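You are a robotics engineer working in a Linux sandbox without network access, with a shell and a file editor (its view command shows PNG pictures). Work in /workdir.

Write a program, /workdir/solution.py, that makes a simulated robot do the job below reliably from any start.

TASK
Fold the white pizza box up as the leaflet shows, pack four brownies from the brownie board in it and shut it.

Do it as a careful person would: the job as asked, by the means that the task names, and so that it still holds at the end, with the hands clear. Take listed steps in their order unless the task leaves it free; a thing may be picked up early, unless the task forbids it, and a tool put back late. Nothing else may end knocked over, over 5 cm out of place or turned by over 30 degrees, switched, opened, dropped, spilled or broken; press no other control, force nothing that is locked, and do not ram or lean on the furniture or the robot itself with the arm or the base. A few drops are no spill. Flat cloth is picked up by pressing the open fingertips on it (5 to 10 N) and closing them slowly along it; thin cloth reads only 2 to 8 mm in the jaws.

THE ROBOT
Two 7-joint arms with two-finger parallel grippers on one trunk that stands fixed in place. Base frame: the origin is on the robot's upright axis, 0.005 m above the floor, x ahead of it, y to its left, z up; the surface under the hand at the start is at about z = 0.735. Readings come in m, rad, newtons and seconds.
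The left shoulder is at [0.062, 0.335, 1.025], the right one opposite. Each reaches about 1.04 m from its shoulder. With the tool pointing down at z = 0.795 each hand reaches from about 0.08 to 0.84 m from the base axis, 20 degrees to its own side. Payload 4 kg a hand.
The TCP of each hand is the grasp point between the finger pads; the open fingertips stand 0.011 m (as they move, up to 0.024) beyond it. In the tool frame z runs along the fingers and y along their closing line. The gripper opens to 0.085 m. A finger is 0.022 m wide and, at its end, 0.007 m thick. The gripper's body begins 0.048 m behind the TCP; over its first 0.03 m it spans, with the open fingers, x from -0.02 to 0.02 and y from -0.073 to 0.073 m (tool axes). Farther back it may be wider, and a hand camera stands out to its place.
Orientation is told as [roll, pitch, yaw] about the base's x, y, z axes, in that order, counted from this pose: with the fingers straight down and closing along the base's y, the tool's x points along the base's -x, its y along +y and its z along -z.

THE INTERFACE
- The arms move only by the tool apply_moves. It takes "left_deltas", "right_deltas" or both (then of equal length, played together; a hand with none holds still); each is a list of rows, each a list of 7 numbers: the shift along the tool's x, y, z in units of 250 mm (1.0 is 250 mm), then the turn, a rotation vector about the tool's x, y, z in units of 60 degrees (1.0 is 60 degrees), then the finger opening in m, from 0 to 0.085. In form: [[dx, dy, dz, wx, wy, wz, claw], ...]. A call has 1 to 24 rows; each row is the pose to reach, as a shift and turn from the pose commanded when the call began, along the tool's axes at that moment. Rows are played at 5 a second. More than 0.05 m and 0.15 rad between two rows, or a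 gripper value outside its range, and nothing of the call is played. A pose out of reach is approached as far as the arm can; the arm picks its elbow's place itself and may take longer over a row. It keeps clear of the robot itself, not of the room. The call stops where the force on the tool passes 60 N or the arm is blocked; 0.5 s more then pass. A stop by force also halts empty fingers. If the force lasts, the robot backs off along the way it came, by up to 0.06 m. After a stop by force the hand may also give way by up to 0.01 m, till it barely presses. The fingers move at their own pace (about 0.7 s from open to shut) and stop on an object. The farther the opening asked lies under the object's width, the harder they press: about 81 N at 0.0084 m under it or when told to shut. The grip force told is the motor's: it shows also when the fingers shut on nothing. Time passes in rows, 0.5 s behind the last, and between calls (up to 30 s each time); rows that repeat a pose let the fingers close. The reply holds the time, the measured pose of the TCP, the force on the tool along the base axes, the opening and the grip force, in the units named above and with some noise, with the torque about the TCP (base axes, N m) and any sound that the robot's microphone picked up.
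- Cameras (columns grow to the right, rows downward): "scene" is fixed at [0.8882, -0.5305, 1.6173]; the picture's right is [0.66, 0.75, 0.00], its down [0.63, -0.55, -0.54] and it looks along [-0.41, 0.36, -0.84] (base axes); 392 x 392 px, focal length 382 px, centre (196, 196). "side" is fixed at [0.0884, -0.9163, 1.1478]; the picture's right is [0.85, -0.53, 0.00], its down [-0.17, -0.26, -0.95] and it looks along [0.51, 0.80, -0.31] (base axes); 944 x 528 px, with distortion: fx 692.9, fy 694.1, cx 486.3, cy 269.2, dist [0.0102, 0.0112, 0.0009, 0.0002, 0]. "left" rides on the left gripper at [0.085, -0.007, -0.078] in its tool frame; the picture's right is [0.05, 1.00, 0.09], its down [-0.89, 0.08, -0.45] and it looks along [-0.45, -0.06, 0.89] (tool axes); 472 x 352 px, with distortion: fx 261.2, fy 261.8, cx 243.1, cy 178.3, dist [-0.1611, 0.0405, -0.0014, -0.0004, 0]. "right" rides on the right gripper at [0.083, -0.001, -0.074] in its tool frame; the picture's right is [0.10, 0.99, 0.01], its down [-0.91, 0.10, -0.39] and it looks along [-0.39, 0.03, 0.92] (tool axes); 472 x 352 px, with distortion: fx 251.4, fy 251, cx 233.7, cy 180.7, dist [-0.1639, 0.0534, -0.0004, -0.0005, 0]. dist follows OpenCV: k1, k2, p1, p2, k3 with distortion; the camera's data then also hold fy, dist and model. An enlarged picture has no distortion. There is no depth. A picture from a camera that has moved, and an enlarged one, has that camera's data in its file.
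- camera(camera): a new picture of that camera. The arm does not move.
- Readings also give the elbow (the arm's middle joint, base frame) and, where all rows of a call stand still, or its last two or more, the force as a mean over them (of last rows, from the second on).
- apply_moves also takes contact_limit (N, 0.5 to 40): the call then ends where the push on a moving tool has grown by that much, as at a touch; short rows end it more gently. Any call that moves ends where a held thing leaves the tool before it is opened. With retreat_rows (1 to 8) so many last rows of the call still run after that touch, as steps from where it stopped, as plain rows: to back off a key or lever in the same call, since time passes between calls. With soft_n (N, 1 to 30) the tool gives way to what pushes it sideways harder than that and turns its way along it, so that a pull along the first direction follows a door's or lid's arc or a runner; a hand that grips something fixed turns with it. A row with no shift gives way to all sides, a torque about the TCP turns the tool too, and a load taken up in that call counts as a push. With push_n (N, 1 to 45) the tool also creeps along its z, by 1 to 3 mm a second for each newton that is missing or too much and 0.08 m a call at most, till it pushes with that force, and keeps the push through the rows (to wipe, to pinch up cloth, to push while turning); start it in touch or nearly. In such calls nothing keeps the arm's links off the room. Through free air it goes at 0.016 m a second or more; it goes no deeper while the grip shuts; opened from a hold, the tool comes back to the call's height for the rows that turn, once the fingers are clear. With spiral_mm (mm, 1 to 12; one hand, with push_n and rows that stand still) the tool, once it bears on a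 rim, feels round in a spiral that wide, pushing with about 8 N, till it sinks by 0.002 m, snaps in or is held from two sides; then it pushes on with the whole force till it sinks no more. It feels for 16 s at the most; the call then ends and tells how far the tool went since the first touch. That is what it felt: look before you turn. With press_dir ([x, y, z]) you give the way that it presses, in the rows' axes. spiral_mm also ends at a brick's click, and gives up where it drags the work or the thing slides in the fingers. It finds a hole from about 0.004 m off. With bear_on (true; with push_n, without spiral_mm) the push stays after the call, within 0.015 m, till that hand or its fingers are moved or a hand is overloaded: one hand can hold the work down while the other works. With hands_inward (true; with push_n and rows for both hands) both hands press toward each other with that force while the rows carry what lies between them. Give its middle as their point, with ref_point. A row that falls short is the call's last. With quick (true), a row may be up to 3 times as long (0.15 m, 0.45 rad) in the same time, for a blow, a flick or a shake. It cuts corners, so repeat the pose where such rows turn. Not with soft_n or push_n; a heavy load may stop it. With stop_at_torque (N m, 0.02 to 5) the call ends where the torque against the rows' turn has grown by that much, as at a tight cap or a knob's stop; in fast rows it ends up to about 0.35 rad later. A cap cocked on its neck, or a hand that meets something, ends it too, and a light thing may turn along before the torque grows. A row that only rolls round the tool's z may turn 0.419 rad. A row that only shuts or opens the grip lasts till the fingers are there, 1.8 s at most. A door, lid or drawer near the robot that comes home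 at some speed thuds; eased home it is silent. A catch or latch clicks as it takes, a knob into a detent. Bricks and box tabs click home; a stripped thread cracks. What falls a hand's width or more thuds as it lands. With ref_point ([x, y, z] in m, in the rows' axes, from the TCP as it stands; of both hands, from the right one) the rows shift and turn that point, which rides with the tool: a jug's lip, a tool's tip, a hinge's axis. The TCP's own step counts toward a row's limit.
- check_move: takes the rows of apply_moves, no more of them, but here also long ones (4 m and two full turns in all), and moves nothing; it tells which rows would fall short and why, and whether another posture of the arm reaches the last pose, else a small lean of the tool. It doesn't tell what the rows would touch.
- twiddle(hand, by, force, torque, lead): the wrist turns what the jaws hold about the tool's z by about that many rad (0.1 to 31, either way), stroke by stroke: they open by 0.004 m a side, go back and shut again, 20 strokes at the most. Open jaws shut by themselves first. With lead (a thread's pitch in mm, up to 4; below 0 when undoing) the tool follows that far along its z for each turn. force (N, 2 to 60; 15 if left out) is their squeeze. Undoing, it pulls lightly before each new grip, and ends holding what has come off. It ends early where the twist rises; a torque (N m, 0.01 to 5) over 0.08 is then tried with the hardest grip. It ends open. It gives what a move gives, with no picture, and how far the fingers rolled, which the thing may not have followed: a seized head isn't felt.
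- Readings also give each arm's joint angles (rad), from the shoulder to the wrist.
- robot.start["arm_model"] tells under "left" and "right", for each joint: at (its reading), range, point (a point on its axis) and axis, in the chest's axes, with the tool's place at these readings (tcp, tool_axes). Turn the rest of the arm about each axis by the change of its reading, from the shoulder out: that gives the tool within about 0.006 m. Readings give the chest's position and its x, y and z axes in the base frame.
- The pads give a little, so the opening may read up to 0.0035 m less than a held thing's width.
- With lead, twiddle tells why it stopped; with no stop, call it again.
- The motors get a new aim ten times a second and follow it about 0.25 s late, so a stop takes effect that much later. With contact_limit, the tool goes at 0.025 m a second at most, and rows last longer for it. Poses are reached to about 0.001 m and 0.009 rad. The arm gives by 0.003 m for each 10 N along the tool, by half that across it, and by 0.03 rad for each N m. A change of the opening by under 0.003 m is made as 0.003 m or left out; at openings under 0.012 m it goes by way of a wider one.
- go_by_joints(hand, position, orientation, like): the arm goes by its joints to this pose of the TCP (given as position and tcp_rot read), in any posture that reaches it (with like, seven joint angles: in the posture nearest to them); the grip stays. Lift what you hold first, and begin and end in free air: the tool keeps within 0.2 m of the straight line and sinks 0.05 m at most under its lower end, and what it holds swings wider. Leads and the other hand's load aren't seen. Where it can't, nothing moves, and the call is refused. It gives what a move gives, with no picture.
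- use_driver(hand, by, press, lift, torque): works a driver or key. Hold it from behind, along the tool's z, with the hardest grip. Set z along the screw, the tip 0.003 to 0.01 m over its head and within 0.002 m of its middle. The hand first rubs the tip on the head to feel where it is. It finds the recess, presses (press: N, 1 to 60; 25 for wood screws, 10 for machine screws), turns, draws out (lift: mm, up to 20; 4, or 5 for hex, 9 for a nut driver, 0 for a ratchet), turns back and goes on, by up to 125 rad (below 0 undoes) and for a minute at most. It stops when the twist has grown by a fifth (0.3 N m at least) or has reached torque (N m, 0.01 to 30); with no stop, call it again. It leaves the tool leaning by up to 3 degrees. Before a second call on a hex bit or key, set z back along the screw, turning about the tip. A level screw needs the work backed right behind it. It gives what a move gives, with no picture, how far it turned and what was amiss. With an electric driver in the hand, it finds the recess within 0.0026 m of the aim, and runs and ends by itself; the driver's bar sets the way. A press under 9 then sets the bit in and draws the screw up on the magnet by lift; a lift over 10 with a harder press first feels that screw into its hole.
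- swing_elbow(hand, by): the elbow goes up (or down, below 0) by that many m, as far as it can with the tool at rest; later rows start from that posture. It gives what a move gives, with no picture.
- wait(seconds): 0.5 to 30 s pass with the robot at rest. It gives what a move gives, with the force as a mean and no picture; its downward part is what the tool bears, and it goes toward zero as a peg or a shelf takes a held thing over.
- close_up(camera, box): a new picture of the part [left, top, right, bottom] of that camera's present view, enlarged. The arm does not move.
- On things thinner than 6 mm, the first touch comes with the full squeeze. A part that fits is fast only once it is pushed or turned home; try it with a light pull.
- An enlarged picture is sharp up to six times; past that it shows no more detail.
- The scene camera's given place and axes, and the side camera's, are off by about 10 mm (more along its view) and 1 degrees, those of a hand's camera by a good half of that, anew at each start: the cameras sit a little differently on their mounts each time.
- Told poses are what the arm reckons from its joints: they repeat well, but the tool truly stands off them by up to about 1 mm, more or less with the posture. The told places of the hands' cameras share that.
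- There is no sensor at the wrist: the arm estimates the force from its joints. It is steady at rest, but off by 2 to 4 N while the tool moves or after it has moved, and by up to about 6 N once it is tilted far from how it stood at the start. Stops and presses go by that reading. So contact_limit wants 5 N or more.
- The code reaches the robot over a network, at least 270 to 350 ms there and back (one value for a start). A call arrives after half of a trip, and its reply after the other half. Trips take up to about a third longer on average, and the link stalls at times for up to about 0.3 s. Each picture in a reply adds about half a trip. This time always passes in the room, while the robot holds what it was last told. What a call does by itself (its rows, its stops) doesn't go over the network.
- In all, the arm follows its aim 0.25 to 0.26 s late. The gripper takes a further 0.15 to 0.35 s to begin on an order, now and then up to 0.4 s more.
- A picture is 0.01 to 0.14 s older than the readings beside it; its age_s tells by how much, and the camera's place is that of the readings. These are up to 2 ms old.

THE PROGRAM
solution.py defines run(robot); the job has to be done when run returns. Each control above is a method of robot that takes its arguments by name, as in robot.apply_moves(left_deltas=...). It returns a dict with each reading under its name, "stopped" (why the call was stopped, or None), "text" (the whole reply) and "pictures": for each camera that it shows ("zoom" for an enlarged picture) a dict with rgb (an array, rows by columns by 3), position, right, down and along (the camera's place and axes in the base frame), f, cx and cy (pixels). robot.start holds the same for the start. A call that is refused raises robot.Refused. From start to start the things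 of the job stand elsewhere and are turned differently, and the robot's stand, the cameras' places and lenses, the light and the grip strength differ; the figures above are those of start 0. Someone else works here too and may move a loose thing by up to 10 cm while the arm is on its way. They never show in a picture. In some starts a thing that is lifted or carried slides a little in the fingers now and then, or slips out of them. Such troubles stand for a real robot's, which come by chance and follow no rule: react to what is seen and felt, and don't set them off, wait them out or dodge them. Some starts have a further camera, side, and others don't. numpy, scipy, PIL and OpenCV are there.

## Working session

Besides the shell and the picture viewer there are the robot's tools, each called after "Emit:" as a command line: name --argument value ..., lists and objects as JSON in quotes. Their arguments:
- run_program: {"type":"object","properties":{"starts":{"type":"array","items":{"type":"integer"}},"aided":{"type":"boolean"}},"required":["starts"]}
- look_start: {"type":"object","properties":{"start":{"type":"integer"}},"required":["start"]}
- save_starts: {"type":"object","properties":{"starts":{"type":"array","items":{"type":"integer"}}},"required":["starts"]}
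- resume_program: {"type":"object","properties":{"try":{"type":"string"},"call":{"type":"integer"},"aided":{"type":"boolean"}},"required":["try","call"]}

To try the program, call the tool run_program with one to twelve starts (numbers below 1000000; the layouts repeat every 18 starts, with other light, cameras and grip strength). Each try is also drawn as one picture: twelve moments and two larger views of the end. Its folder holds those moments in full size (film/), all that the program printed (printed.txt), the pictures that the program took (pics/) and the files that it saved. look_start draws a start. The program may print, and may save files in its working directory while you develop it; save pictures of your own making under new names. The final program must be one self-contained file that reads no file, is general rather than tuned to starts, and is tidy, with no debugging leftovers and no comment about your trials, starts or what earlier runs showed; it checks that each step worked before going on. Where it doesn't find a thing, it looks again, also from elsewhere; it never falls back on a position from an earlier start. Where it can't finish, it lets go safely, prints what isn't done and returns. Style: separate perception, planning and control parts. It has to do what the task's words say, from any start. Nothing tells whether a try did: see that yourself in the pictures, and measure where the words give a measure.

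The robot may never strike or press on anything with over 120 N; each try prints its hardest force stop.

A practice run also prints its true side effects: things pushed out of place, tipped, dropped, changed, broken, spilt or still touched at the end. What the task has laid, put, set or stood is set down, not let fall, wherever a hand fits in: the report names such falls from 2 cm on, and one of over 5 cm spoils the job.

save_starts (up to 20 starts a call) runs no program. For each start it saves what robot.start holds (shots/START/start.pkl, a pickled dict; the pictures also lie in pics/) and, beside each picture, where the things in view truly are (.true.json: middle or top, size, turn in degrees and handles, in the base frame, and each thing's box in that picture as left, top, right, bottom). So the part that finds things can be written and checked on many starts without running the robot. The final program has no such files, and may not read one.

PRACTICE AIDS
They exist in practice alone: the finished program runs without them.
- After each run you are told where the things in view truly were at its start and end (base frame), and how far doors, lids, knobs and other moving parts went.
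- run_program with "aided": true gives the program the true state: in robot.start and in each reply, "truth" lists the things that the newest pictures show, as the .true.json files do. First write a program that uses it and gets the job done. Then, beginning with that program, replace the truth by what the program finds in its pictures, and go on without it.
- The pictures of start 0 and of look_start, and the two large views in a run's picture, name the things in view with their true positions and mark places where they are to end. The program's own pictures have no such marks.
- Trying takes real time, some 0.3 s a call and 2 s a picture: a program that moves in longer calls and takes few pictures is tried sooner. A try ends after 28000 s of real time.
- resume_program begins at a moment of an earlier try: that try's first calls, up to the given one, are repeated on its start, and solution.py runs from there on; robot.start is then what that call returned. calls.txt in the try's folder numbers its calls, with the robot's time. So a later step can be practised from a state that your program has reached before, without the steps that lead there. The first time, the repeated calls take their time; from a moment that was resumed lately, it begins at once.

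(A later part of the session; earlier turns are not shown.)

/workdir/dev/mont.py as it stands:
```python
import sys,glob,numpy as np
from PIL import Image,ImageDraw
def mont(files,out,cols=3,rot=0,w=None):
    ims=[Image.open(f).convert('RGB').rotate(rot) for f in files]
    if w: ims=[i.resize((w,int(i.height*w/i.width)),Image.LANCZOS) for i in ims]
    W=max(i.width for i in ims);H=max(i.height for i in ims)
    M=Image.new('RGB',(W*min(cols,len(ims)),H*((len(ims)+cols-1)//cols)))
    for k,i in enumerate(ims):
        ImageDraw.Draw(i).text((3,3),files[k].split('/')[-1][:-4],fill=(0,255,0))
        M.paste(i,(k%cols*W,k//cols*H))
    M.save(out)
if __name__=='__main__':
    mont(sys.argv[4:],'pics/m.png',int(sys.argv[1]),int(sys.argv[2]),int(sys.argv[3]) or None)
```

View /workdir/pics/m.png

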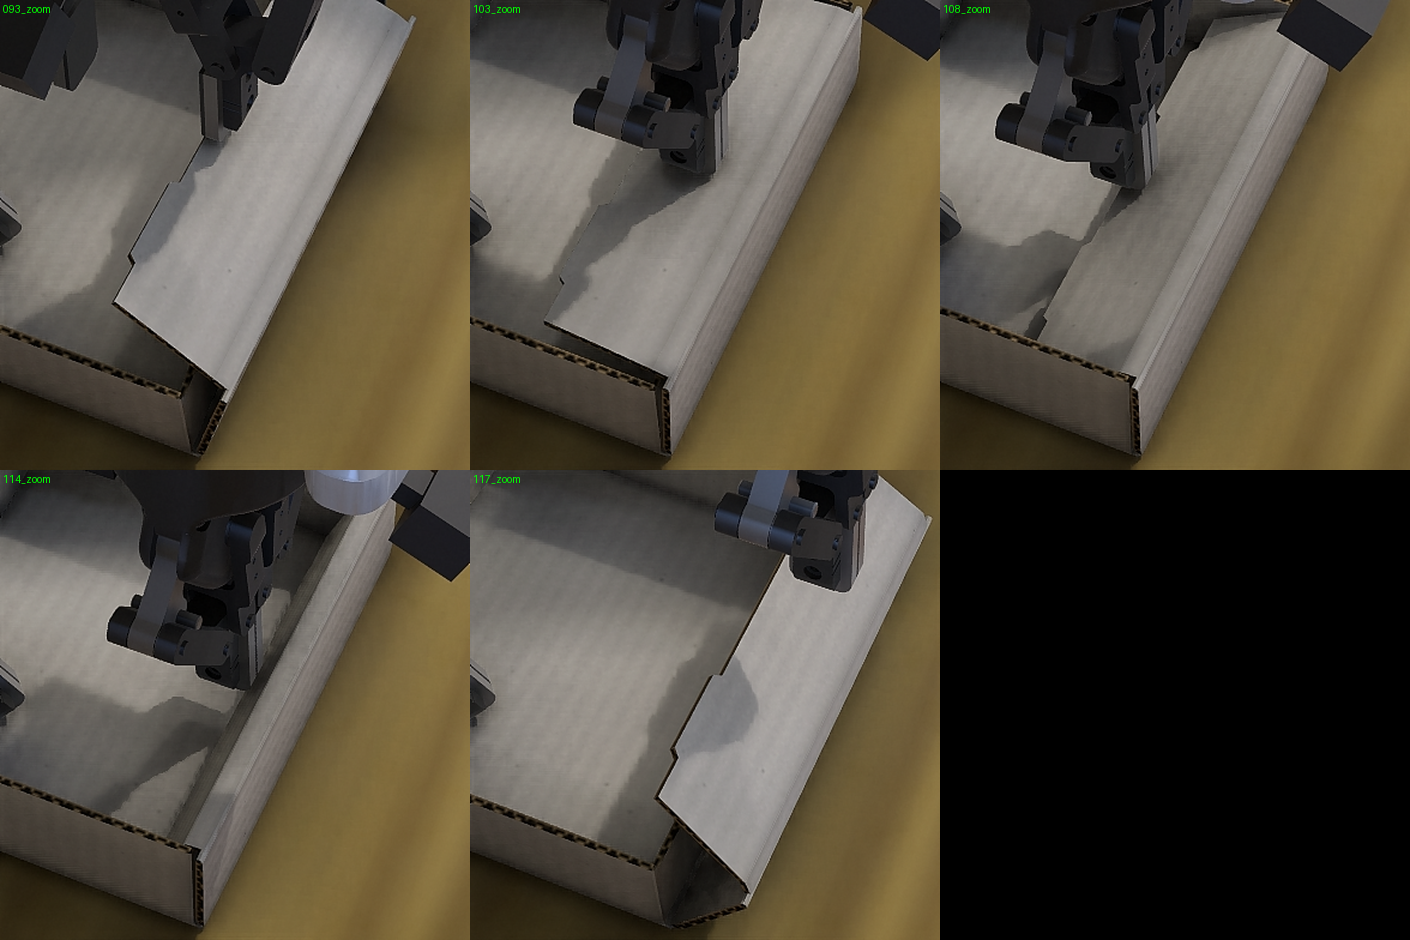

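```bash
cd /workdir && ls && ls dev runs && cat dev/lib1.py
```

```text
dev
pics
runs
shots
solution.py
start0
dev:
last.sh
lib0.py
lib1.py
mont.py

runs:
002_start17
003_start17
004_start2
005_start2
006_start2
007_start2
008_start2
009_start2
010_start2
011_start2
012_start10
013_start10
015_start10
016_start10
017_start10
018_start10
019_start10
020_start2
021_start2
022_start2
023_start2
024_start2
025_start2
026_start2
027_start2
028_start2
import numpy as np, pickle, json
from scipy.spatial.transform import Rotation as Rot
np.set_printoptions(suppress=True,precision=3,linewidth=200)
R0=np.diag([-1.,1,-1]); HANDS=('left','right')
def Rz(a): return Rot.from_euler('z',a,degrees=True).as_matrix()
def Ry(a): return Rot.from_euler('y',a,degrees=True).as_matrix()
def Rx(a): return Rot.from_euler('x',a,degrees=True).as_matrix()
cosd=lambda a:np.cos(np.radians(a)); sind=lambda a:np.sin(np.radians(a))
def tipz(w): return np.sqrt(57.15**2-(w/2-4.9)**2)-32.5
class Arms:
    """mm everywhere; pose=(p,R,g)"""
    def __init__(s,robot):
        s.robot=robot; s.last=robot.start
        s.cmd={h:s.meas(h) for h in HANDS}
    def meas(s,h):
        return np.array(s.last[h+'_position'])*1000, Rot.from_euler('xyz',s.last[h+'_tcp_rot']).as_matrix()@R0, float(np.clip(s.last[h+'_width']*1000,0,85))
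    def force(s,h): return np.array(s.last[h+'_ft_force'])
    def rows(s,h,poses):
        p0,r0,_=s.cmd[h]
        return [list(r0.T@(p-p0)/250)+list(Rot.from_matrix(r0.T@r).as_rotvec()/np.radians(60))+[float(g)/1000] for p,r,g in poses]
    def dense(s,h,way,step,turn=0.14):
        out=[];p0,r0,g0=s.cmd[h]
        for p,r,g in way:
            w=Rot.from_matrix(r0.T@r).as_rotvec()
            n=max(1,int(np.ceil(max(np.linalg.norm(p-p0)/step,np.linalg.norm(w)/turn))))
            out+=[(p0+(p-p0)*i/n,r0@Rot.from_rotvec(w*i/n).as_matrix(),g) for i in range(1,n+1)]
            p0,r0=p,r
        return out
    def go(s,step=40,opts={},**ways):
        paths={h:s.dense(h,w if isinstance(w,list) else [w],step) for h,w in ways.items()}
        n=max(len(v) for v in paths.values())
        paths={h:v+[v[-1]]*(n-len(v)) for h,v in paths.items()}
        for i in range(0,n,22):
            s.last=s.robot.apply_moves(**{h+'_deltas':s.rows(h,v[i:i+22]) for h,v in paths.items()},**opts)
            for h,v in paths.items(): s.cmd[h]=v[i:i+22][-1]
            tail=s.last['text'].split('chest axes')[1].split('\n',1)[1:]
            extra=[(k,v) for k,v in s.last.items() if 'sound' in k or 'heard' in k]
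            head=s.last['text'].split('time:')[0].strip()
            notes=[l for l in s.last['text'].split('\n') if not l.startswith(('left_','right_','chest','time','left joints','right joints','hardest','stops so'))]
            if notes or extra: print('NOTE',s.last['time'],notes,extra)
            for h in paths:
                m=s.meas(h);dp=np.linalg.norm(m[0]-s.cmd[h][0]);dr=np.degrees(Rot.from_matrix(m[1].T@s.cmd[h][1]).magnitude())
                if dp>6+np.linalg.norm(s.force(h)) or dr>3: print('OFF',h,dp,dr,[l for l in s.last['text'].split('\n') if not l.startswith(('left_','right_','chest'))])
            if s.last['stopped']:
                for h in paths: s.cmd[h]=s.meas(h)[:2]+(s.cmd[h][2],)
                break
        return s.last
    def joints(s,h,pose,like):
        s.last=s.robot.go_by_joints(hand=h,position=list(pose[0]/1000),orientation=list(Rot.from_matrix(pose[1]@R0).as_euler('xyz')),like=like)
        s.cmd[h]=pose[:2]+(s.cmd[h][2],)
    def wait(s,t): s.last=s.robot.wait(seconds=t)
class Frame:
    def __init__(s,o,yaw): s.o=np.array(o,float); s.yaw=yaw; s.R=Rz(yaw)
    def P(s,x,y,z): return s.o+s.R@[x,y,z]
    def inv(s,p): return s.R.T@(p-s.o)
    def sub(s,x,y,yaw): return Frame(s.P(x,y,0),s.yaw+yaw)
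    def pose(s,x,y,z,cam,g=0,lean=0,to=0,pad=None):
        """fingertips at xyz; cam: heading of camera side; lean toward heading `to`; pad: heading of the finger whose pad edge is meant"""
        R=s.R@Rz(to)@Ry(lean)@Rz(cam-to+180)@R0
        off=np.array([0,0,tipz(g)])
        if pad is not None: off[1]=np.sign(R[:,1]@(s.R@[cosd(pad),sind(pad),0]))*g/2
        return s.P(x,y,z)-R@off,R,g
def things(r):
    t=r.get('truth') or []
    return t['things'] if isinstance(t,dict) else t
def boxframe(r,z=None):
    b=[t for t in things(r) if t['name']=='white pizza box'][0]
    return Frame(np.array(b['centre'][:2]+[b['foot_top_z'][0] if z is None else z/1000])*1000,b['yaw'])
SEEN={}
def ang(r):
    o=[]
    for t in things(r):
        n=t['name'][16:]
        k=''.join(w[0] for w in n.split()).upper()
        if 'now' in t and abs(t['now']-SEEN.get(k,0))>=1.5: o.append(k+'=%d'%t['now']); SEEN[k]=t['now']
        if t['name']=='white pizza box': o.insert(0,' box %d %d y%d t%d'%(t['centre'][0]*1000,t['centre'][1]*1000,t['yaw'],t['tilt']))
    return ' '.join(sorted(o))
CAMS={}
def zoom_at(robot,cam,p,half):
    if cam not in CAMS: CAMS[cam]=robot.start['pictures'].get(cam) or robot.camera(camera=cam)['pictures'][cam]
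    c=CAMS[cam];q=np.array(p)/1000-c['position'];z=q@c['along']
    u=q@c['right']/z*c['f']+c['cx'];v=q@c['down']/z*c['f']+c['cy'];h=half/1000/z*c['f']
    H,W=c['rgb'].shape[:2]
    try: return robot.close_up(camera=cam,box=[max(0,int(u-h*W/H)),max(0,int(v-h)),min(W,int(u+h*W/H)),min(H,int(v+h))])
    except robot.Refused as e: print('zoom',e)
def st(a,F,tag,h):
    p,R,g=a.meas(h)
    print(tag,'t%d'%a.last['time'],h[0],np.round(F.inv(p+R[:,2]*tipz(g)),1),'g%.1f'%g,'F',np.round(F.R.T@a.force(h)),ang(a.last))
SG={'left':-1,'right':1}; OTHER={'left':'right','right':'left'}
def hold(a,B,h,x,y,cam,lean,to,force=25):
    po=lambda z,d=(0,0):B.pose(x+d[0],y+d[1],z+11*sind(lean),cam,0,lean,to)
    a.go(**{h:[po(80),po(12)]}); f0=a.force(h)
    a.go(5,**{h:po(3-force/2.2)}); st(a,B,'hold',h)
    f=B.R.T@(a.force(h)-f0)
    a.go(5,**{h:po(3-force/2.2-(force-f[2])/2.5,f[:2]/2)}); st(a,B,'hold',h)
def lift(a,F,h,L,cam,top=55,bite=9):
    """F: flap frame, x outward"""
    po=lambda u,z:F.pose(u,0,z+0.7,cam,60,6,0,0)
    a.go(**{h:[po(L+8,70),po(L+8,8)]})
    a.go(5,**{h:[po(L+8,-3),po(L-bite,-3),po(L-bite,-3)]}); st(a,F,'bite',h)
    a.go(6,**{h:[po((L-bite)*cosd(t),(L-bite+2)*sind(t)) for t in np.linspace(6,top,9)]}); st(a,F,'lifted',h)
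    a.go(12,**{h:[po(L+6,(L-bite)*sind(top)*.8),po(L+6,3)]}); st(a,F,'rest',h)
def sweep(a,F,h,L,cam,angle,hold):
    po=lambda u,z:F.pose(u,0,z+0.7,cam,60,6,0,0)
    r=.7*L
    way=[po(L,2),po(.75*L,.41*L),po(.5*L,.58*L)]+[po(r*cosd(t)+1.5*sind(t),1.5+r*sind(t)-1.5*cosd(t)) for t in np.linspace(90,angle,5)]
    a.go(9,**{h:way}); a.wait(hold); st(a,F,'swept',h)
    a.go(15,**{h:way[-2:2:-1]+[po(.5*L,r+5),po(.5*L,80)]}); st(a,F,'set',h)
def ear(a,B,h,s,e,sig,top,r=36):
    out=90-90*s
    def po(phi,up=16):
        d=np.array([cosd(phi),sind(phi)]);o=np.array([sind(phi),-cosd(phi)])
        t,n=r*d+(1.5+11*abs(o[0])+7*abs(o[1]))*o
        return B.pose(s*(86.5+up*cosd(sig)-n*sind(sig)),e*(73.2+t),1.5+up*sind(sig)+n*cosd(sig)*.5,90,0,12,out)
    a.go(**{h:[po(-20,70),po(-20)]})
    a.go(10,**{h:[po(p) for p in np.linspace(0,90,7)]}); st(a,B,'ear90',h)
    a.go(10,**{h:[po(p) for p in np.linspace(90,top,7)]+[po(top)]*3}); st(a,B,'eartop',h)
    a.go(15,**{h:[po(p) for p in np.linspace(top,90,4)]+[po(90,80)]}); st(a,B,'set',h)
def front(a,B,h,cam,pic=lambda:None):
    F=B.sub(0,-76.5,-90); c=cam+90; L=90.5; bite=9
    po=lambda u,z:F.pose(u,0,z+0.7,c,60,6,0,0)
    a.go(**{h:[po(L+8,90),po(L+8,8)]})
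    a.go(5,**{h:[po(L+8,-3),po(L-bite,-3),po(L-bite,-3)]}); st(a,F,'bite',h)
    a.go(8,**{h:[po((L-bite)*cosd(t),(L-bite)*sind(t)) for t in np.linspace(5,50,10)]}); st(a,F,'lift',h)
    a.go(10,**{h:[po(80*cosd(t),80*sind(t)) for t in np.linspace(60,92,5)]}); st(a,F,'up',h)
    pic()
    a.go(20,**{h:[po(80*cosd(t),80*sind(t)) for t in np.linspace(80,40,3)]+[po(85,60),po(85,100)]}); st(a,F,'rest',h)
    g=26
    pi=lambda u,z,ln=12:F.pose(u,0,z,c,g,ln,0,180)
    a.go(**{h:[pi(105,100),pi(105,50)]})
    a.go(10,**{h:[pi(70,50),pi(45,66),pi(20,74),pi(8,75)]}); st(a,F,'up2',h)
    a.go(6,**{h:[pi(7-33*sind(t),46+31*cosd(t)) for t in np.linspace(15,60,4)]}); st(a,F,'60',h)
    pic()
    a.go(6,**{h:[pi(-23,54),pi(-23,47)]}); st(a,F,'90',h)
    pic()
    pq=lambda u,z,g,ln:F.pose(u,0,z,c,g,ln,0,0)
    a.go(5,**{h:[pq(2,32,g,6),pq(2,20,g,0)]}); st(a,F,'down',h)
    pic()
    for w in (22,18,15,12,9):
        a.go(5,**{h:[pq(2,20,w,0)]*3}); st(a,F,'close',h)
    pic()
    a.go(5,**{h:[pq(8,20,22,0)]*4}); st(a,F,'open',h)
    a.go(**{h:pq(8,110,22,0)}); st(a,F,'clear',h)
    pic()
def chain(al,be,s):
    ps=al+be
    return 43*cosd(al)+s*cosd(ps)+1.5*sind(ps), 1.5+43*sind(al)+s*sind(ps)-1.5*cosd(ps)
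def front1(a,B,h,cam,pic=lambda:None):
    F=B.sub(0,-76.5,-90); c=cam+90; L=90.5; bite=9
    po=lambda u,z:F.pose(u,0,z+0.7,c,60,6,0,0)
    a.go(**{h:[po(L+8,90),po(L+8,8)]})
    a.go(5,**{h:[po(L+8,-3),po(L-bite,-3),po(L-bite,-3)]}); st(a,F,'bite',h)
    def e(al,be,b): u,z=chain(al,be,47.5); return po(u-b,z-2)
    a.go(8,**{h:[e(3,4,8.5),e(7,9,8),e(12,17,7),e(18,28,6),e(25,42,5)]}); st(a,F,'lift',h)
    a.go(8,**{h:[e(32,56,4),e(39,70,3)]}); st(a,F,'lift',h)
    a.go(8,**{h:[e(45,85,2)]}); st(a,F,'up',h)
    pic()
    a.go(15,**{h:[e(39,70,0),e(25,42,0),po(90,60),po(90,70)]}); st(a,F,'rest',h)
def front2(a,B,h,cam,pic=lambda:None):
    F=B.sub(0,-76.5,-90); c=cam+90
    pc=lambda u,z,ln=0:F.pose(u,0,z,c,0,ln,0)
    a.go(**{h:[pc(95,90),pc(95,90),pc(95,90),pc(95,48)]})
    for p in [(46,58),(14,60),(-1,54),(-14,45),(-30,35),(-34,24),(-25,17,-6),(-18,15,-8),(-13,15,-8),(-8,15,-8)]:
        a.go(7,**{h:[pc(*p)]}); st(a,F,'roll',h)
        if p[0] in (-14,-34,-8): pic()
    a.go(10,**{h:[pc(-22,15,0),pc(-22,55),pc(20,100)]}); st(a,F,'clear',h)
    pic()
def front1(a,B,h,cam,pic=lambda:None):
    F=B.sub(0,-76.5,-90); c=cam+90; L=90.5; bite=9
    po=lambda u,z:F.pose(u,0,z+0.7,c,50,7,0,0)
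    a.go(**{h:[po(L+8,90),po(L+8,8)]})
    a.go(5,**{h:[po(L+8,-3),po(L-bite,-3),po(L-bite,-3)]}); st(a,F,'bite',h)
    def e(al,be,b): u,z=chain(al,be,47.5); return po(u-b,z-2)
    a.go(4,**{h:[po(L-bite-1,15),po(L-bite,5),po(L+3,4),po(L+3,-1),po(L-bite,-1)]}); st(a,F,'rebite',h);a.go(8,**{h:[e(3,4,8.5),e(7,9,8),e(13,17,7),e(22,23,6),e(35,30,5)]}); st(a,F,'lift',h)
    a.go(8,**{h:[e(48,40,4),e(60,53,3)]}); st(a,F,'lift',h)
    a.go(8,**{h:[e(66,68,2),e(70,82,1)]}); st(a,F,'up',h)
    pic()
    a.go(15,**{h:[e(60,53,0),e(40,40,0),po(80,70)]}); st(a,F,'rest',h)
def front2(a,B,h,cam,pic=lambda:None):
    F=B.sub(0,-76.5,-90); c=cam+90
    pc=lambda u,z,ln=0:F.pose(u,0,z,c,0,ln,0)
    a.go(**{h:[pc(85,90),pc(85,90),pc(85,90),pc(85,56)]})
    P=[]
    for al,be in [(35,42),(50,52),(62,70),(70,88),(75,105)]:
        u,z=chain(al,be,36); P.append((u+5,z))
    for i,p in enumerate(P+[(-28,35),(-33,24),(-25,17,-6),(-18,15,-8),(-13,15,-8),(-8,15,-8),(-4,15,-8)]):
        a.go(7,**{h:[pc(*p)]}); st(a,F,'roll',h)
        if i in (4,6,11): pic()
    a.go(10,**{h:[pc(-22,15,0),pc(-22,55),pc(20,100)]}); st(a,F,'clear',h)
    pic()
def sides(a,pic):
  for h in HANDS:
    B=boxframe(a.last)
    o=OTHER[h];s=SG[h];out=90-90*s
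    a.go(**{h:B.pose(s*130,0,100,90,60),o:B.pose(-s*60,0,100,out,0,25,out+180)})
    hold(a,B,o,-s*40,0,out,25,out+180,32)
    F=B.sub(s*86.5,0,out)
    lift(a,F,h,43.5,90-out)
    sweep(a,F,h,43.5,90-out,155,6)
    B=boxframe(a.last); F=B.sub(s*86.5,0,out)
    for e in (-1,1): ear(a,B,h,s,e,77,170)
    pc=lambda u,z:F.pose(u,0,z,90-out,0,0,0)
    a.go(**{h:[pc(30,85),pc(30,30)]}); a.go(8,**{h:[pc(7,30),pc(7,30),pc(25,30)]}); a.go(**{h:pc(30,90)}); st(a,F,'nudged',h)
    pic()
    a.go(**{o:B.pose(-s*40,0,100,out,0,25,out+180),h:B.pose(s*130,0,100,90,60)})
def front1(a,B,h,cam,pic=lambda:None):
    F=B.sub(0,-76.5,-90); c=cam+90; L=90.5; bite=10
    po=lambda u,z:F.pose(u,0,z+0.7,c,50,7,0,0)
    a.go(**{h:[po(L+8,90),po(L+8,8)]})
    a.go(5,**{h:[po(L+8,-3),po(L-bite,-3),po(L-bite,-3)]}); st(a,F,'bite',h)
    a.go(4,**{h:[po(L-bite-1,15),po(L-bite,5),po(L+3,4),po(L+3,-1),po(L-bite,-1)]}); st(a,F,'rebite',h)
    def e(al,be,b): u,z=chain(al,be,47.5); return po(u-b,z-2)
    a.go(8,**{h:[e(3,4,10),e(7,9,10),e(11,19,9),e(15,32,8)]}); st(a,F,'lift',h)
    a.go(8,**{h:[e(22,45,6),e(30,58,4)]}); st(a,F,'lift',h)
    for al,be in [(39,70),(47,83),(55,95),(62,103),(68,110),(74,116),(80,122)]:
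        u,z=chain(al,be,44)
        a.go(8,**{h:[po(u-2*sind(al+be),z+2*cosd(al+be))]}); st(a,F,'up',h)
        if al in (55,68,80): pic()
def front1(a,B,h,cam,pic=lambda:None):
    F=B.sub(0,-76.5,-90); c=cam+90; L=90.5; bite=10
    po=lambda u,z,ln=7:F.pose(u,0,z+0.7,c,50,ln,0,0)
    a.go(**{h:[po(L+8,90),po(L+8,8)]})
    a.go(5,**{h:[po(L+8,-3),po(L-bite,-3),po(L-bite,-3)]}); st(a,F,'bite',h)
    a.go(4,**{h:[po(L-bite-1,15),po(L-bite,5),po(L+3,4),po(L+3,-1),po(L-bite,-1)]}); st(a,F,'rebite',h)
    def e(al,be,b,ln=7): u,z=chain(al,be,47.5); return po(u-b,z-3,ln)
    a.go(8,**{h:[e(3,4,10),e(6,11,10),e(9,22,9),e(12,36,7,3)]}); st(a,F,'lift',h)
    a.go(8,**{h:[e(15,52,5,0),e(20,70,3,0)]}); st(a,F,'lift',h)
    for al,be in [(30,80),(43,88),(56,95)]:
        u,z=chain(al,be,44)
        a.go(8,**{h:[po(u-2*sind(al+be),z+2*cosd(al+be),0)]}); st(a,F,'up',h)
    pic()
    a.go(15,**{h:[po(5,68,0),po(40,68,0),po(70,68,0)]}); st(a,F,'rest',h)
def front2(a,B,h,cam,pic=lambda:None):
    F=B.sub(0,-76.5,-90); c=cam+90
    pc=lambda u,z,ln=0:F.pose(u,0,z,c,0,ln,0)
    a.go(**{h:[F.pose(70,0,100,c,50,0,0,0)]+[pc(85,100)]*4+[pc(85,58)]})
    P=[]
    for al,be in [(32,55),(45,75),(58,93),(66,106),(73,113)]:
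        u,z=chain(al,be,38); P.append((u+5,z))
    for i,p in enumerate(P+[(-27,32),(-32,22),(-25,17,-6),(-18,15,-8),(-13,15,-8),(-8,15,-8),(-4,15,-8)]):
        a.go(7,**{h:[pc(*p)]}); st(a,F,'roll',h)
        if i in (4,6,11): pic()
        if np.linalg.norm(a.force(h))>30: break
    a.go(10,**{h:[pc(-22,18,0),pc(-22,55),pc(20,100)]}); st(a,F,'clear',h)
    pic()
def front1(a,B,h,cam,pic=lambda:None):
    F=B.sub(0,-76.5,-90); c=cam+90; L=90.5; bite=10
    po=lambda u,z,ln=7:F.pose(u,0,z+0.7,c,50,ln,0,0)
    a.go(**{h:[po(L+8,90),po(L+8,8)]})
    a.go(5,**{h:[po(L+8,-3),po(L-bite,-3),po(L-bite,-3)]}); st(a,F,'bite',h)
    a.go(4,**{h:[po(L-bite-1,15),po(L-bite,5),po(L+3,4),po(L+3,-1),po(L-bite,-1)]}); st(a,F,'rebite',h)
    def e(al,be,b,ln=7): u,z=chain(al,be,47.5); return po(u-b,z-3,ln)
    a.go(8,**{h:[e(3,4,10),e(6,11,10),e(9,22,9),e(12,36,7,3)]}); st(a,F,'lift',h)
    a.go(8,**{h:[e(15,52,5,0),e(20,70,3,0)]}); st(a,F,'lift',h)
    for al,be in [(30,80),(48,74),(65,71),(82,69)]:
        u,z=chain(al,be,44)
        a.go(8,**{h:[po(u-2*sind(al+be),z+2*cosd(al+be),0)]}); st(a,F,'up',h)
    pic()
    a.go(15,**{h:[po(5,76,0),po(40,72,0),po(70,72,0)]}); st(a,F,'rest',h)
def front2(a,B,h,cam,pic=lambda:None):
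    F=B.sub(0,-76.5,-90); c=cam+90
    pc=lambda u,z,ln=0:F.pose(u,0,z,c,0,ln,0)
    a.go(**{h:[F.pose(70,0,100,c,50,0,0,0)]+[pc(85,100)]*4+[pc(85,62)]})
    P=[]
    for al,be in [(36,38),(52,48),(68,58),(81,70),(83,86),(85,102)]:
        u,z=chain(al,be,40); P.append((u+5,z))
    P+=[(-46,42)]+[(-14-30*cosd(t)-1.5*sind(t),44.5-30*sind(t),-t/12) for t in (20,40,60,80)]
    for i,p in enumerate(P+[(-14,15,-8),(-9,15,-8),(-4,15,-8)]):
        a.go(7,**{h:[pc(*p)]}); st(a,F,'roll',h)
        if i in (5,8,13): pic()
        if np.linalg.norm(a.force(h))>40: break
    a.go(10,**{h:[pc(-26,18,0),pc(-26,55),pc(20,100)]}); st(a,F,'clear',h)
    pic()
def front2(a,B,h,cam,pic=lambda:None):
    F=B.sub(0,-76.5,-90); c=cam+90
    pc=lambda u,z,ln=0:F.pose(u,0,z,0,0,ln,0)
    a.go(**{h:[F.pose(70,0,100,c,50,0,0,0)]+[pc(85,100)]*4+[pc(85,62)]})
    P=[]
    for al,be in [(36,38),(52,48),(68,58),(81,70),(83,86),(85,102)]:
        u,z=chain(al,be,40); P.append((u+9,z))
    P+=[(-50,42)]+[(-18-30*cosd(t)-1.5*sind(t),44.5-30*sind(t),-t/25) for t in (20,40,60,80)]
    for i,p in enumerate(P+[(-18,15,-3),(-13,15,-3),(-8,15,-3)]):
        a.go(7,**{h:[pc(*p)]}); st(a,F,'roll',h)
        if i in (5,8,13): pic()
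        if np.linalg.norm(a.force(h))>40: break
    a.go(10,**{h:[pc(-30,18,0),pc(-30,55),pc(20,100)]}); st(a,F,'clear',h)
    pic()
```

```bash
cd /workdir && diff dev/lib1.py solution.py; cat runs/028_start2/calls.txt | tail -40; cat runs/028_start2/printed.txt | tail -60; cat dev/last.sh
```

```text
287a288,292
> def run(robot):
>     a=Arms(robot); B=boxframe(robot.start)
>     pic=lambda:zoom_at(robot,'scene',B.P(-30,-70,40),80)
>     front1(a,B,'right',180,pic)
>     front2(a,B,'right',180,pic)
49 140.3 s apply_moves
50 144.1 s apply_moves
51 145.9 s apply_moves
52 147.0 s apply_moves
53 148.4 s apply_moves
54 150.8 s apply_moves
55 152.6 s apply_moves
56 153.9 s apply_moves
57 156.7 s apply_moves
58 159.1 s apply_moves
59 163.6 s apply_moves
60 165.8 s apply_moves
61 167.7 s apply_moves
62 169.1 s apply_moves
63 170.5 s apply_moves
64 172.1 s apply_moves
65 173.5 s apply_moves
66 173.8 s camera
67 174.3 s close_up
68 176.9 s apply_moves
69 181.3 s apply_moves
70 183.1 s apply_moves
71 184.9 s apply_moves
72 186.6 s apply_moves
73 188.2 s apply_moves
74 189.5 s apply_moves
75 190.7 s apply_moves
76 191.0 s close_up
77 192.8 s apply_moves
78 194.1 s apply_moves
79 195.3 s apply_moves
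80 195.7 s close_up
81 197.1 s apply_moves
82 198.3 s apply_moves
83 199.3 s apply_moves
84 200.4 s apply_moves
85 201.4 s apply_moves
86 201.8 s close_up
87 205.8 s apply_moves
88 206.1 s close_up
bite t159 r [64.2 -1.   3.6] g50.8 F [12.  2.  4.]  box 476 198 y-92 t0 LBE=92 LFE=92 LS=83 RBE=92 RFE=92 RS=82
rebite t163 r [63.9 -0.5  3.6] g50.8 F [12.  3.  2.]  box 477 198 y-92 t0
lift t165 r [48.7 -0.5 45.1] g50.8 F [7. 0. 1.]  box 477 198 y-92 t0 FW=15 IW=14 WT=18
lift t167 r [15.8 -0.5 62.3] g50.4 F [ 6. -0. -2.]  box 477 198 y-92 t0 FW=20 WT=56
up t169 r [-2.8 -0.4 65.8] g50.4 F [ 4. -1. -1.]  box 477 198 y-92 t0 FW=28 IW=12 WT=69
up t170 r [-20.2  -0.1  72.1] g50.4 F [ 3. -0. -0.]  box 477 198 y-92 t0 FW=44 IW=9
up t172 r [-39.1  -0.2  72.7] g50.4 F [ 3.  1. -0.]  box 477 198 y-92 t0 FW=59
up t173 r [-58.7  -0.4  67.5] g50.4 F [ 3. -2.  2.]  box 477 198 y-92 t0 FW=76 WT=67
rest t176 r [44.3 -0.1 73.8] g50.4 F [-2. -0. -0.]  box 477 198 y-92 t0 FW=37 IW=1 WT=37
roll t183 r [55.9 -0.1 65.5] g0.0 F [ 1. -0. -1.]  box 477 198 y-92 t0
roll t184 r [29.3 -0.1 75.6] g0.0 F [ 2. -0. -1.]  box 477 198 y-92 t0 FW=54 WT=42
roll t186 r [ 2.  -0.3 75.6] g0.0 F [ 2. -1.  0.]  box 477 198 y-92 t0 FW=70 IW=3 WT=51
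roll t188 r [-19.   -0.2  66. ] g0.0 F [2. 0. 2.]  box 477 198 y-92 t0 FW=83 IW=5 WT=60
roll t189 r [-26.8  -0.6  56.9] g0.0 F [1. 1. 4.]  box 477 198 y-92 t0 FW=87 IW=10 LFE=95 RFE=98 WT=67
roll t190 r [-30.   -0.5  47. ] g0.0 F [-1.  2.  8.]  box 477 198 y-92 t0 FW=89 LFE=97 LS=87 RFE=100 RS=87 WT=80
roll t192 r [-48.9  -1.5  45.9] g0.0 F [4. 0. 4.]  box 477 198 y-92 t0 FW=91 LFE=102 RFE=103
roll t194 r [-48.7  -1.6  42.4] g0.0 F [1. 2. 9.]  box 477 198 y-92 t0 IW=18 RS=88
roll t195 r [-45.1  -1.6  31.4] g0.0 F [-3. -0.  8.]  box 477 198 y-92 t0 FW=89 IW=21 LFE=94 LS=91 RFE=94 RS=91 WT=96
roll t197 r [-39.   -1.3  22.2] g0.0 F [-4. -1.  4.]  box 477 198 y-92 t0 IW=41 LFE=92 RFE=92
roll t198 r [-31.1  -0.9  17.7] g0.0 F [-9. -2.  1.]  box 477 198 y-92 t0 IW=59 LFE=90 RFE=90
roll t199 r [-30.5  -0.3  18.6] g0.0 F [-14.  -2.  -1.]  box 477 198 y-92 t0
roll t200 r [-30.    0.1  18.7] g0.0 F [-18.  -4.  -1.]  box 477 198 y-92 t0
roll t201 r [-28.7   0.2  19.1] g0.0 F [-22.  -5.  -2.]  box 476 198 y-92 t0 IW=60
clear t205 r [ 19.3  -0.2 101. ] g0.0 F [-2.  1. -2.]  box 476 198 y-92 t0 FW=51 IW=32 LFE=87 LS=83 RFE=86 RS=82 WT=56
#!/bin/bash
# usage: last.sh cols width
cd /workdir; date; R=$(ls -d runs/* | tail -1); echo $R; rm -f pics/m.png
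n=$(wc -c < $R/printed.txt); if [ $n -gt 2500 ]; then head -c $((n-2450)) $R/printed.txt; fi
python3 dev/mont.py ${1:-3} 0 ${2:-450} $R/pics/*zoom.png 2>/dev/null
```

```bash
cd /workdir && cat runs/027_start2/calls.txt | tail -34; cat runs/027_start2/printed.txt | tail -30; ls runs/027_start2/pics runs/028_start2/pics; ls runs/028_start2
```

```text
55 152.6 s apply_moves
56 153.9 s apply_moves
57 156.7 s apply_moves
58 159.1 s apply_moves
59 163.6 s apply_moves
60 165.8 s apply_moves
61 167.7 s apply_moves
62 169.1 s apply_moves
63 170.5 s apply_moves
64 172.1 s apply_moves
65 173.5 s apply_moves
66 173.8 s camera
67 174.3 s close_up
68 176.9 s apply_moves
69 179.3 s apply_moves
70 181.2 s apply_moves
71 183.0 s apply_moves
72 184.6 s apply_moves
73 186.3 s apply_moves
74 187.5 s apply_moves
75 188.8 s apply_moves
76 189.1 s close_up
77 190.7 s apply_moves
78 192.0 s apply_moves
79 193.2 s apply_moves
80 193.5 s close_up
81 194.9 s apply_moves
82 196.2 s apply_moves
83 197.2 s apply_moves
84 198.2 s apply_moves
85 199.3 s apply_moves
86 199.6 s close_up
87 204.0 s apply_moves
88 204.3 s close_up
bite t159 r [64.2 -1.   3.6] g50.8 F [12.  2.  4.]  box 476 198 y-92 t0 LBE=92 LFE=92 LS=83 RBE=92 RFE=92 RS=82
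rebite t163 r [63.9 -0.5  3.6] g50.8 F [12.  3.  2.]  box 477 198 y-92 t0
lift t165 r [48.7 -0.5 45.1] g50.8 F [7. 0. 1.]  box 477 198 y-92 t0 FW=15 IW=14 WT=18
lift t167 r [15.8 -0.5 62.3] g50.4 F [ 6. -0. -2.]  box 477 198 y-92 t0 FW=20 WT=56
up t169 r [-2.8 -0.4 65.8] g50.4 F [ 4. -1. -1.]  box 477 198 y-92 t0 FW=28 IW=12 WT=69
up t170 r [-20.2  -0.1  72.1] g50.4 F [ 3. -0. -0.]  box 477 198 y-92 t0 FW=44 IW=9
up t172 r [-39.1  -0.2  72.7] g50.4 F [ 3.  1. -0.]  box 477 198 y-92 t0 FW=59
up t173 r [-58.7  -0.4  67.5] g50.4 F [ 3. -2.  2.]  box 477 198 y-92 t0 FW=76 WT=67
rest t176 r [44.3 -0.1 73.8] g50.4 F [-2. -0. -0.]  box 477 198 y-92 t0 FW=37 IW=1 WT=37
roll t181 r [52.   0.1 66.5] g0.0 F [ 3. -0.  1.]  box 477 198 y-92 t0 WT=41
roll t183 r [25.9 -0.3 75.8] g0.0 F [ 2. -1. -1.]  box 477 198 y-92 t0 FW=54 WT=45
roll t184 r [-1.8 -0.1 75.5] g0.0 F [ 3. -1.  0.]  box 477 198 y-92 t0 FW=70 IW=3 WT=51
roll t186 r [-23.4  -0.3  66.4] g0.0 F [ 3. -0.  2.]  box 477 198 y-92 t0 FW=82 IW=5 WT=59
roll t187 r [-30.   -0.6  57. ] g0.0 F [ 2. -0.  4.]  box 477 198 y-92 t0 FW=84 IW=9 LFE=94 RFE=96 WT=69
roll t188 r [-33.5  -0.5  46.1] g0.0 F [1. 2. 7.]  box 477 198 y-92 t0 FW=86 IW=12 LFE=96 LS=87 RFE=98 RS=87 WT=83
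roll t190 r [-45.8  -0.8  45.1] g0.0 F [ 2. -1.  2.]  box 477 198 y-92 t0 FW=91 IW=8 LFE=102 RFE=103
roll t192 r [-45.4  -0.7  38.7] g0.0 F [-2. -0.  5.]  box 477 198 y-92 t0 IW=13 LS=90 RS=90 WT=87
roll t193 r [-43.3  -0.8  33. ] g0.0 F [-4.  2.  9.]  box 477 198 y-92 t0 IW=18 LFE=98 RFE=99 WT=92
roll t194 r [-34.6  -0.4  22. ] g0.0 F [-4. -0.  4.]  box 477 198 y-92 t0 FW=87 IW=38 LFE=89 RFE=89 WT=97
roll t196 r [-29.    0.3  17.8] g0.0 F [-10.  -3.   2.]  box 477 198 y-92 t0 IW=54
roll t197 r [-27.    0.6  17.5] g0.0 F [-13.  -2.   0.]  box 477 198 y-92 t0 IW=59
roll t198 r [-26.4   1.   18.4] g0.0 F [-19.  -5.  -2.]  box 477 198 y-92 t0
roll t199 r [-24.8   0.8  18.6] g0.0 F [-22.  -4.  -3.]  box 475 198 y-92 t0
clear t204 r [ 19.3  -0.6 100.3] g0.0 F [-1.  0. -2.]  box 475 198 y-92 t0 FW=51 IW=31 LFE=87 LS=83 RFE=86 RS=82 WT=56
runs/027_start2/pics:
092_scene.json
092_scene.png
093_zoom.json
093_zoom.png
103_zoom.json
103_zoom.png
108_zoom.json
108_zoom.png
114_zoom.json
114_zoom.png
117_zoom.json
117_zoom.png

runs/028_start2/pics:
092_scene.json
092_scene.png
093_zoom.json
093_zoom.png
103_zoom.json
103_zoom.png
108_zoom.json
108_zoom.png
114_zoom.json
114_zoom.png
117_zoom.json
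117_zoom.png
calls.txt
film
film.png
pics
printed.txt
solution.py
```

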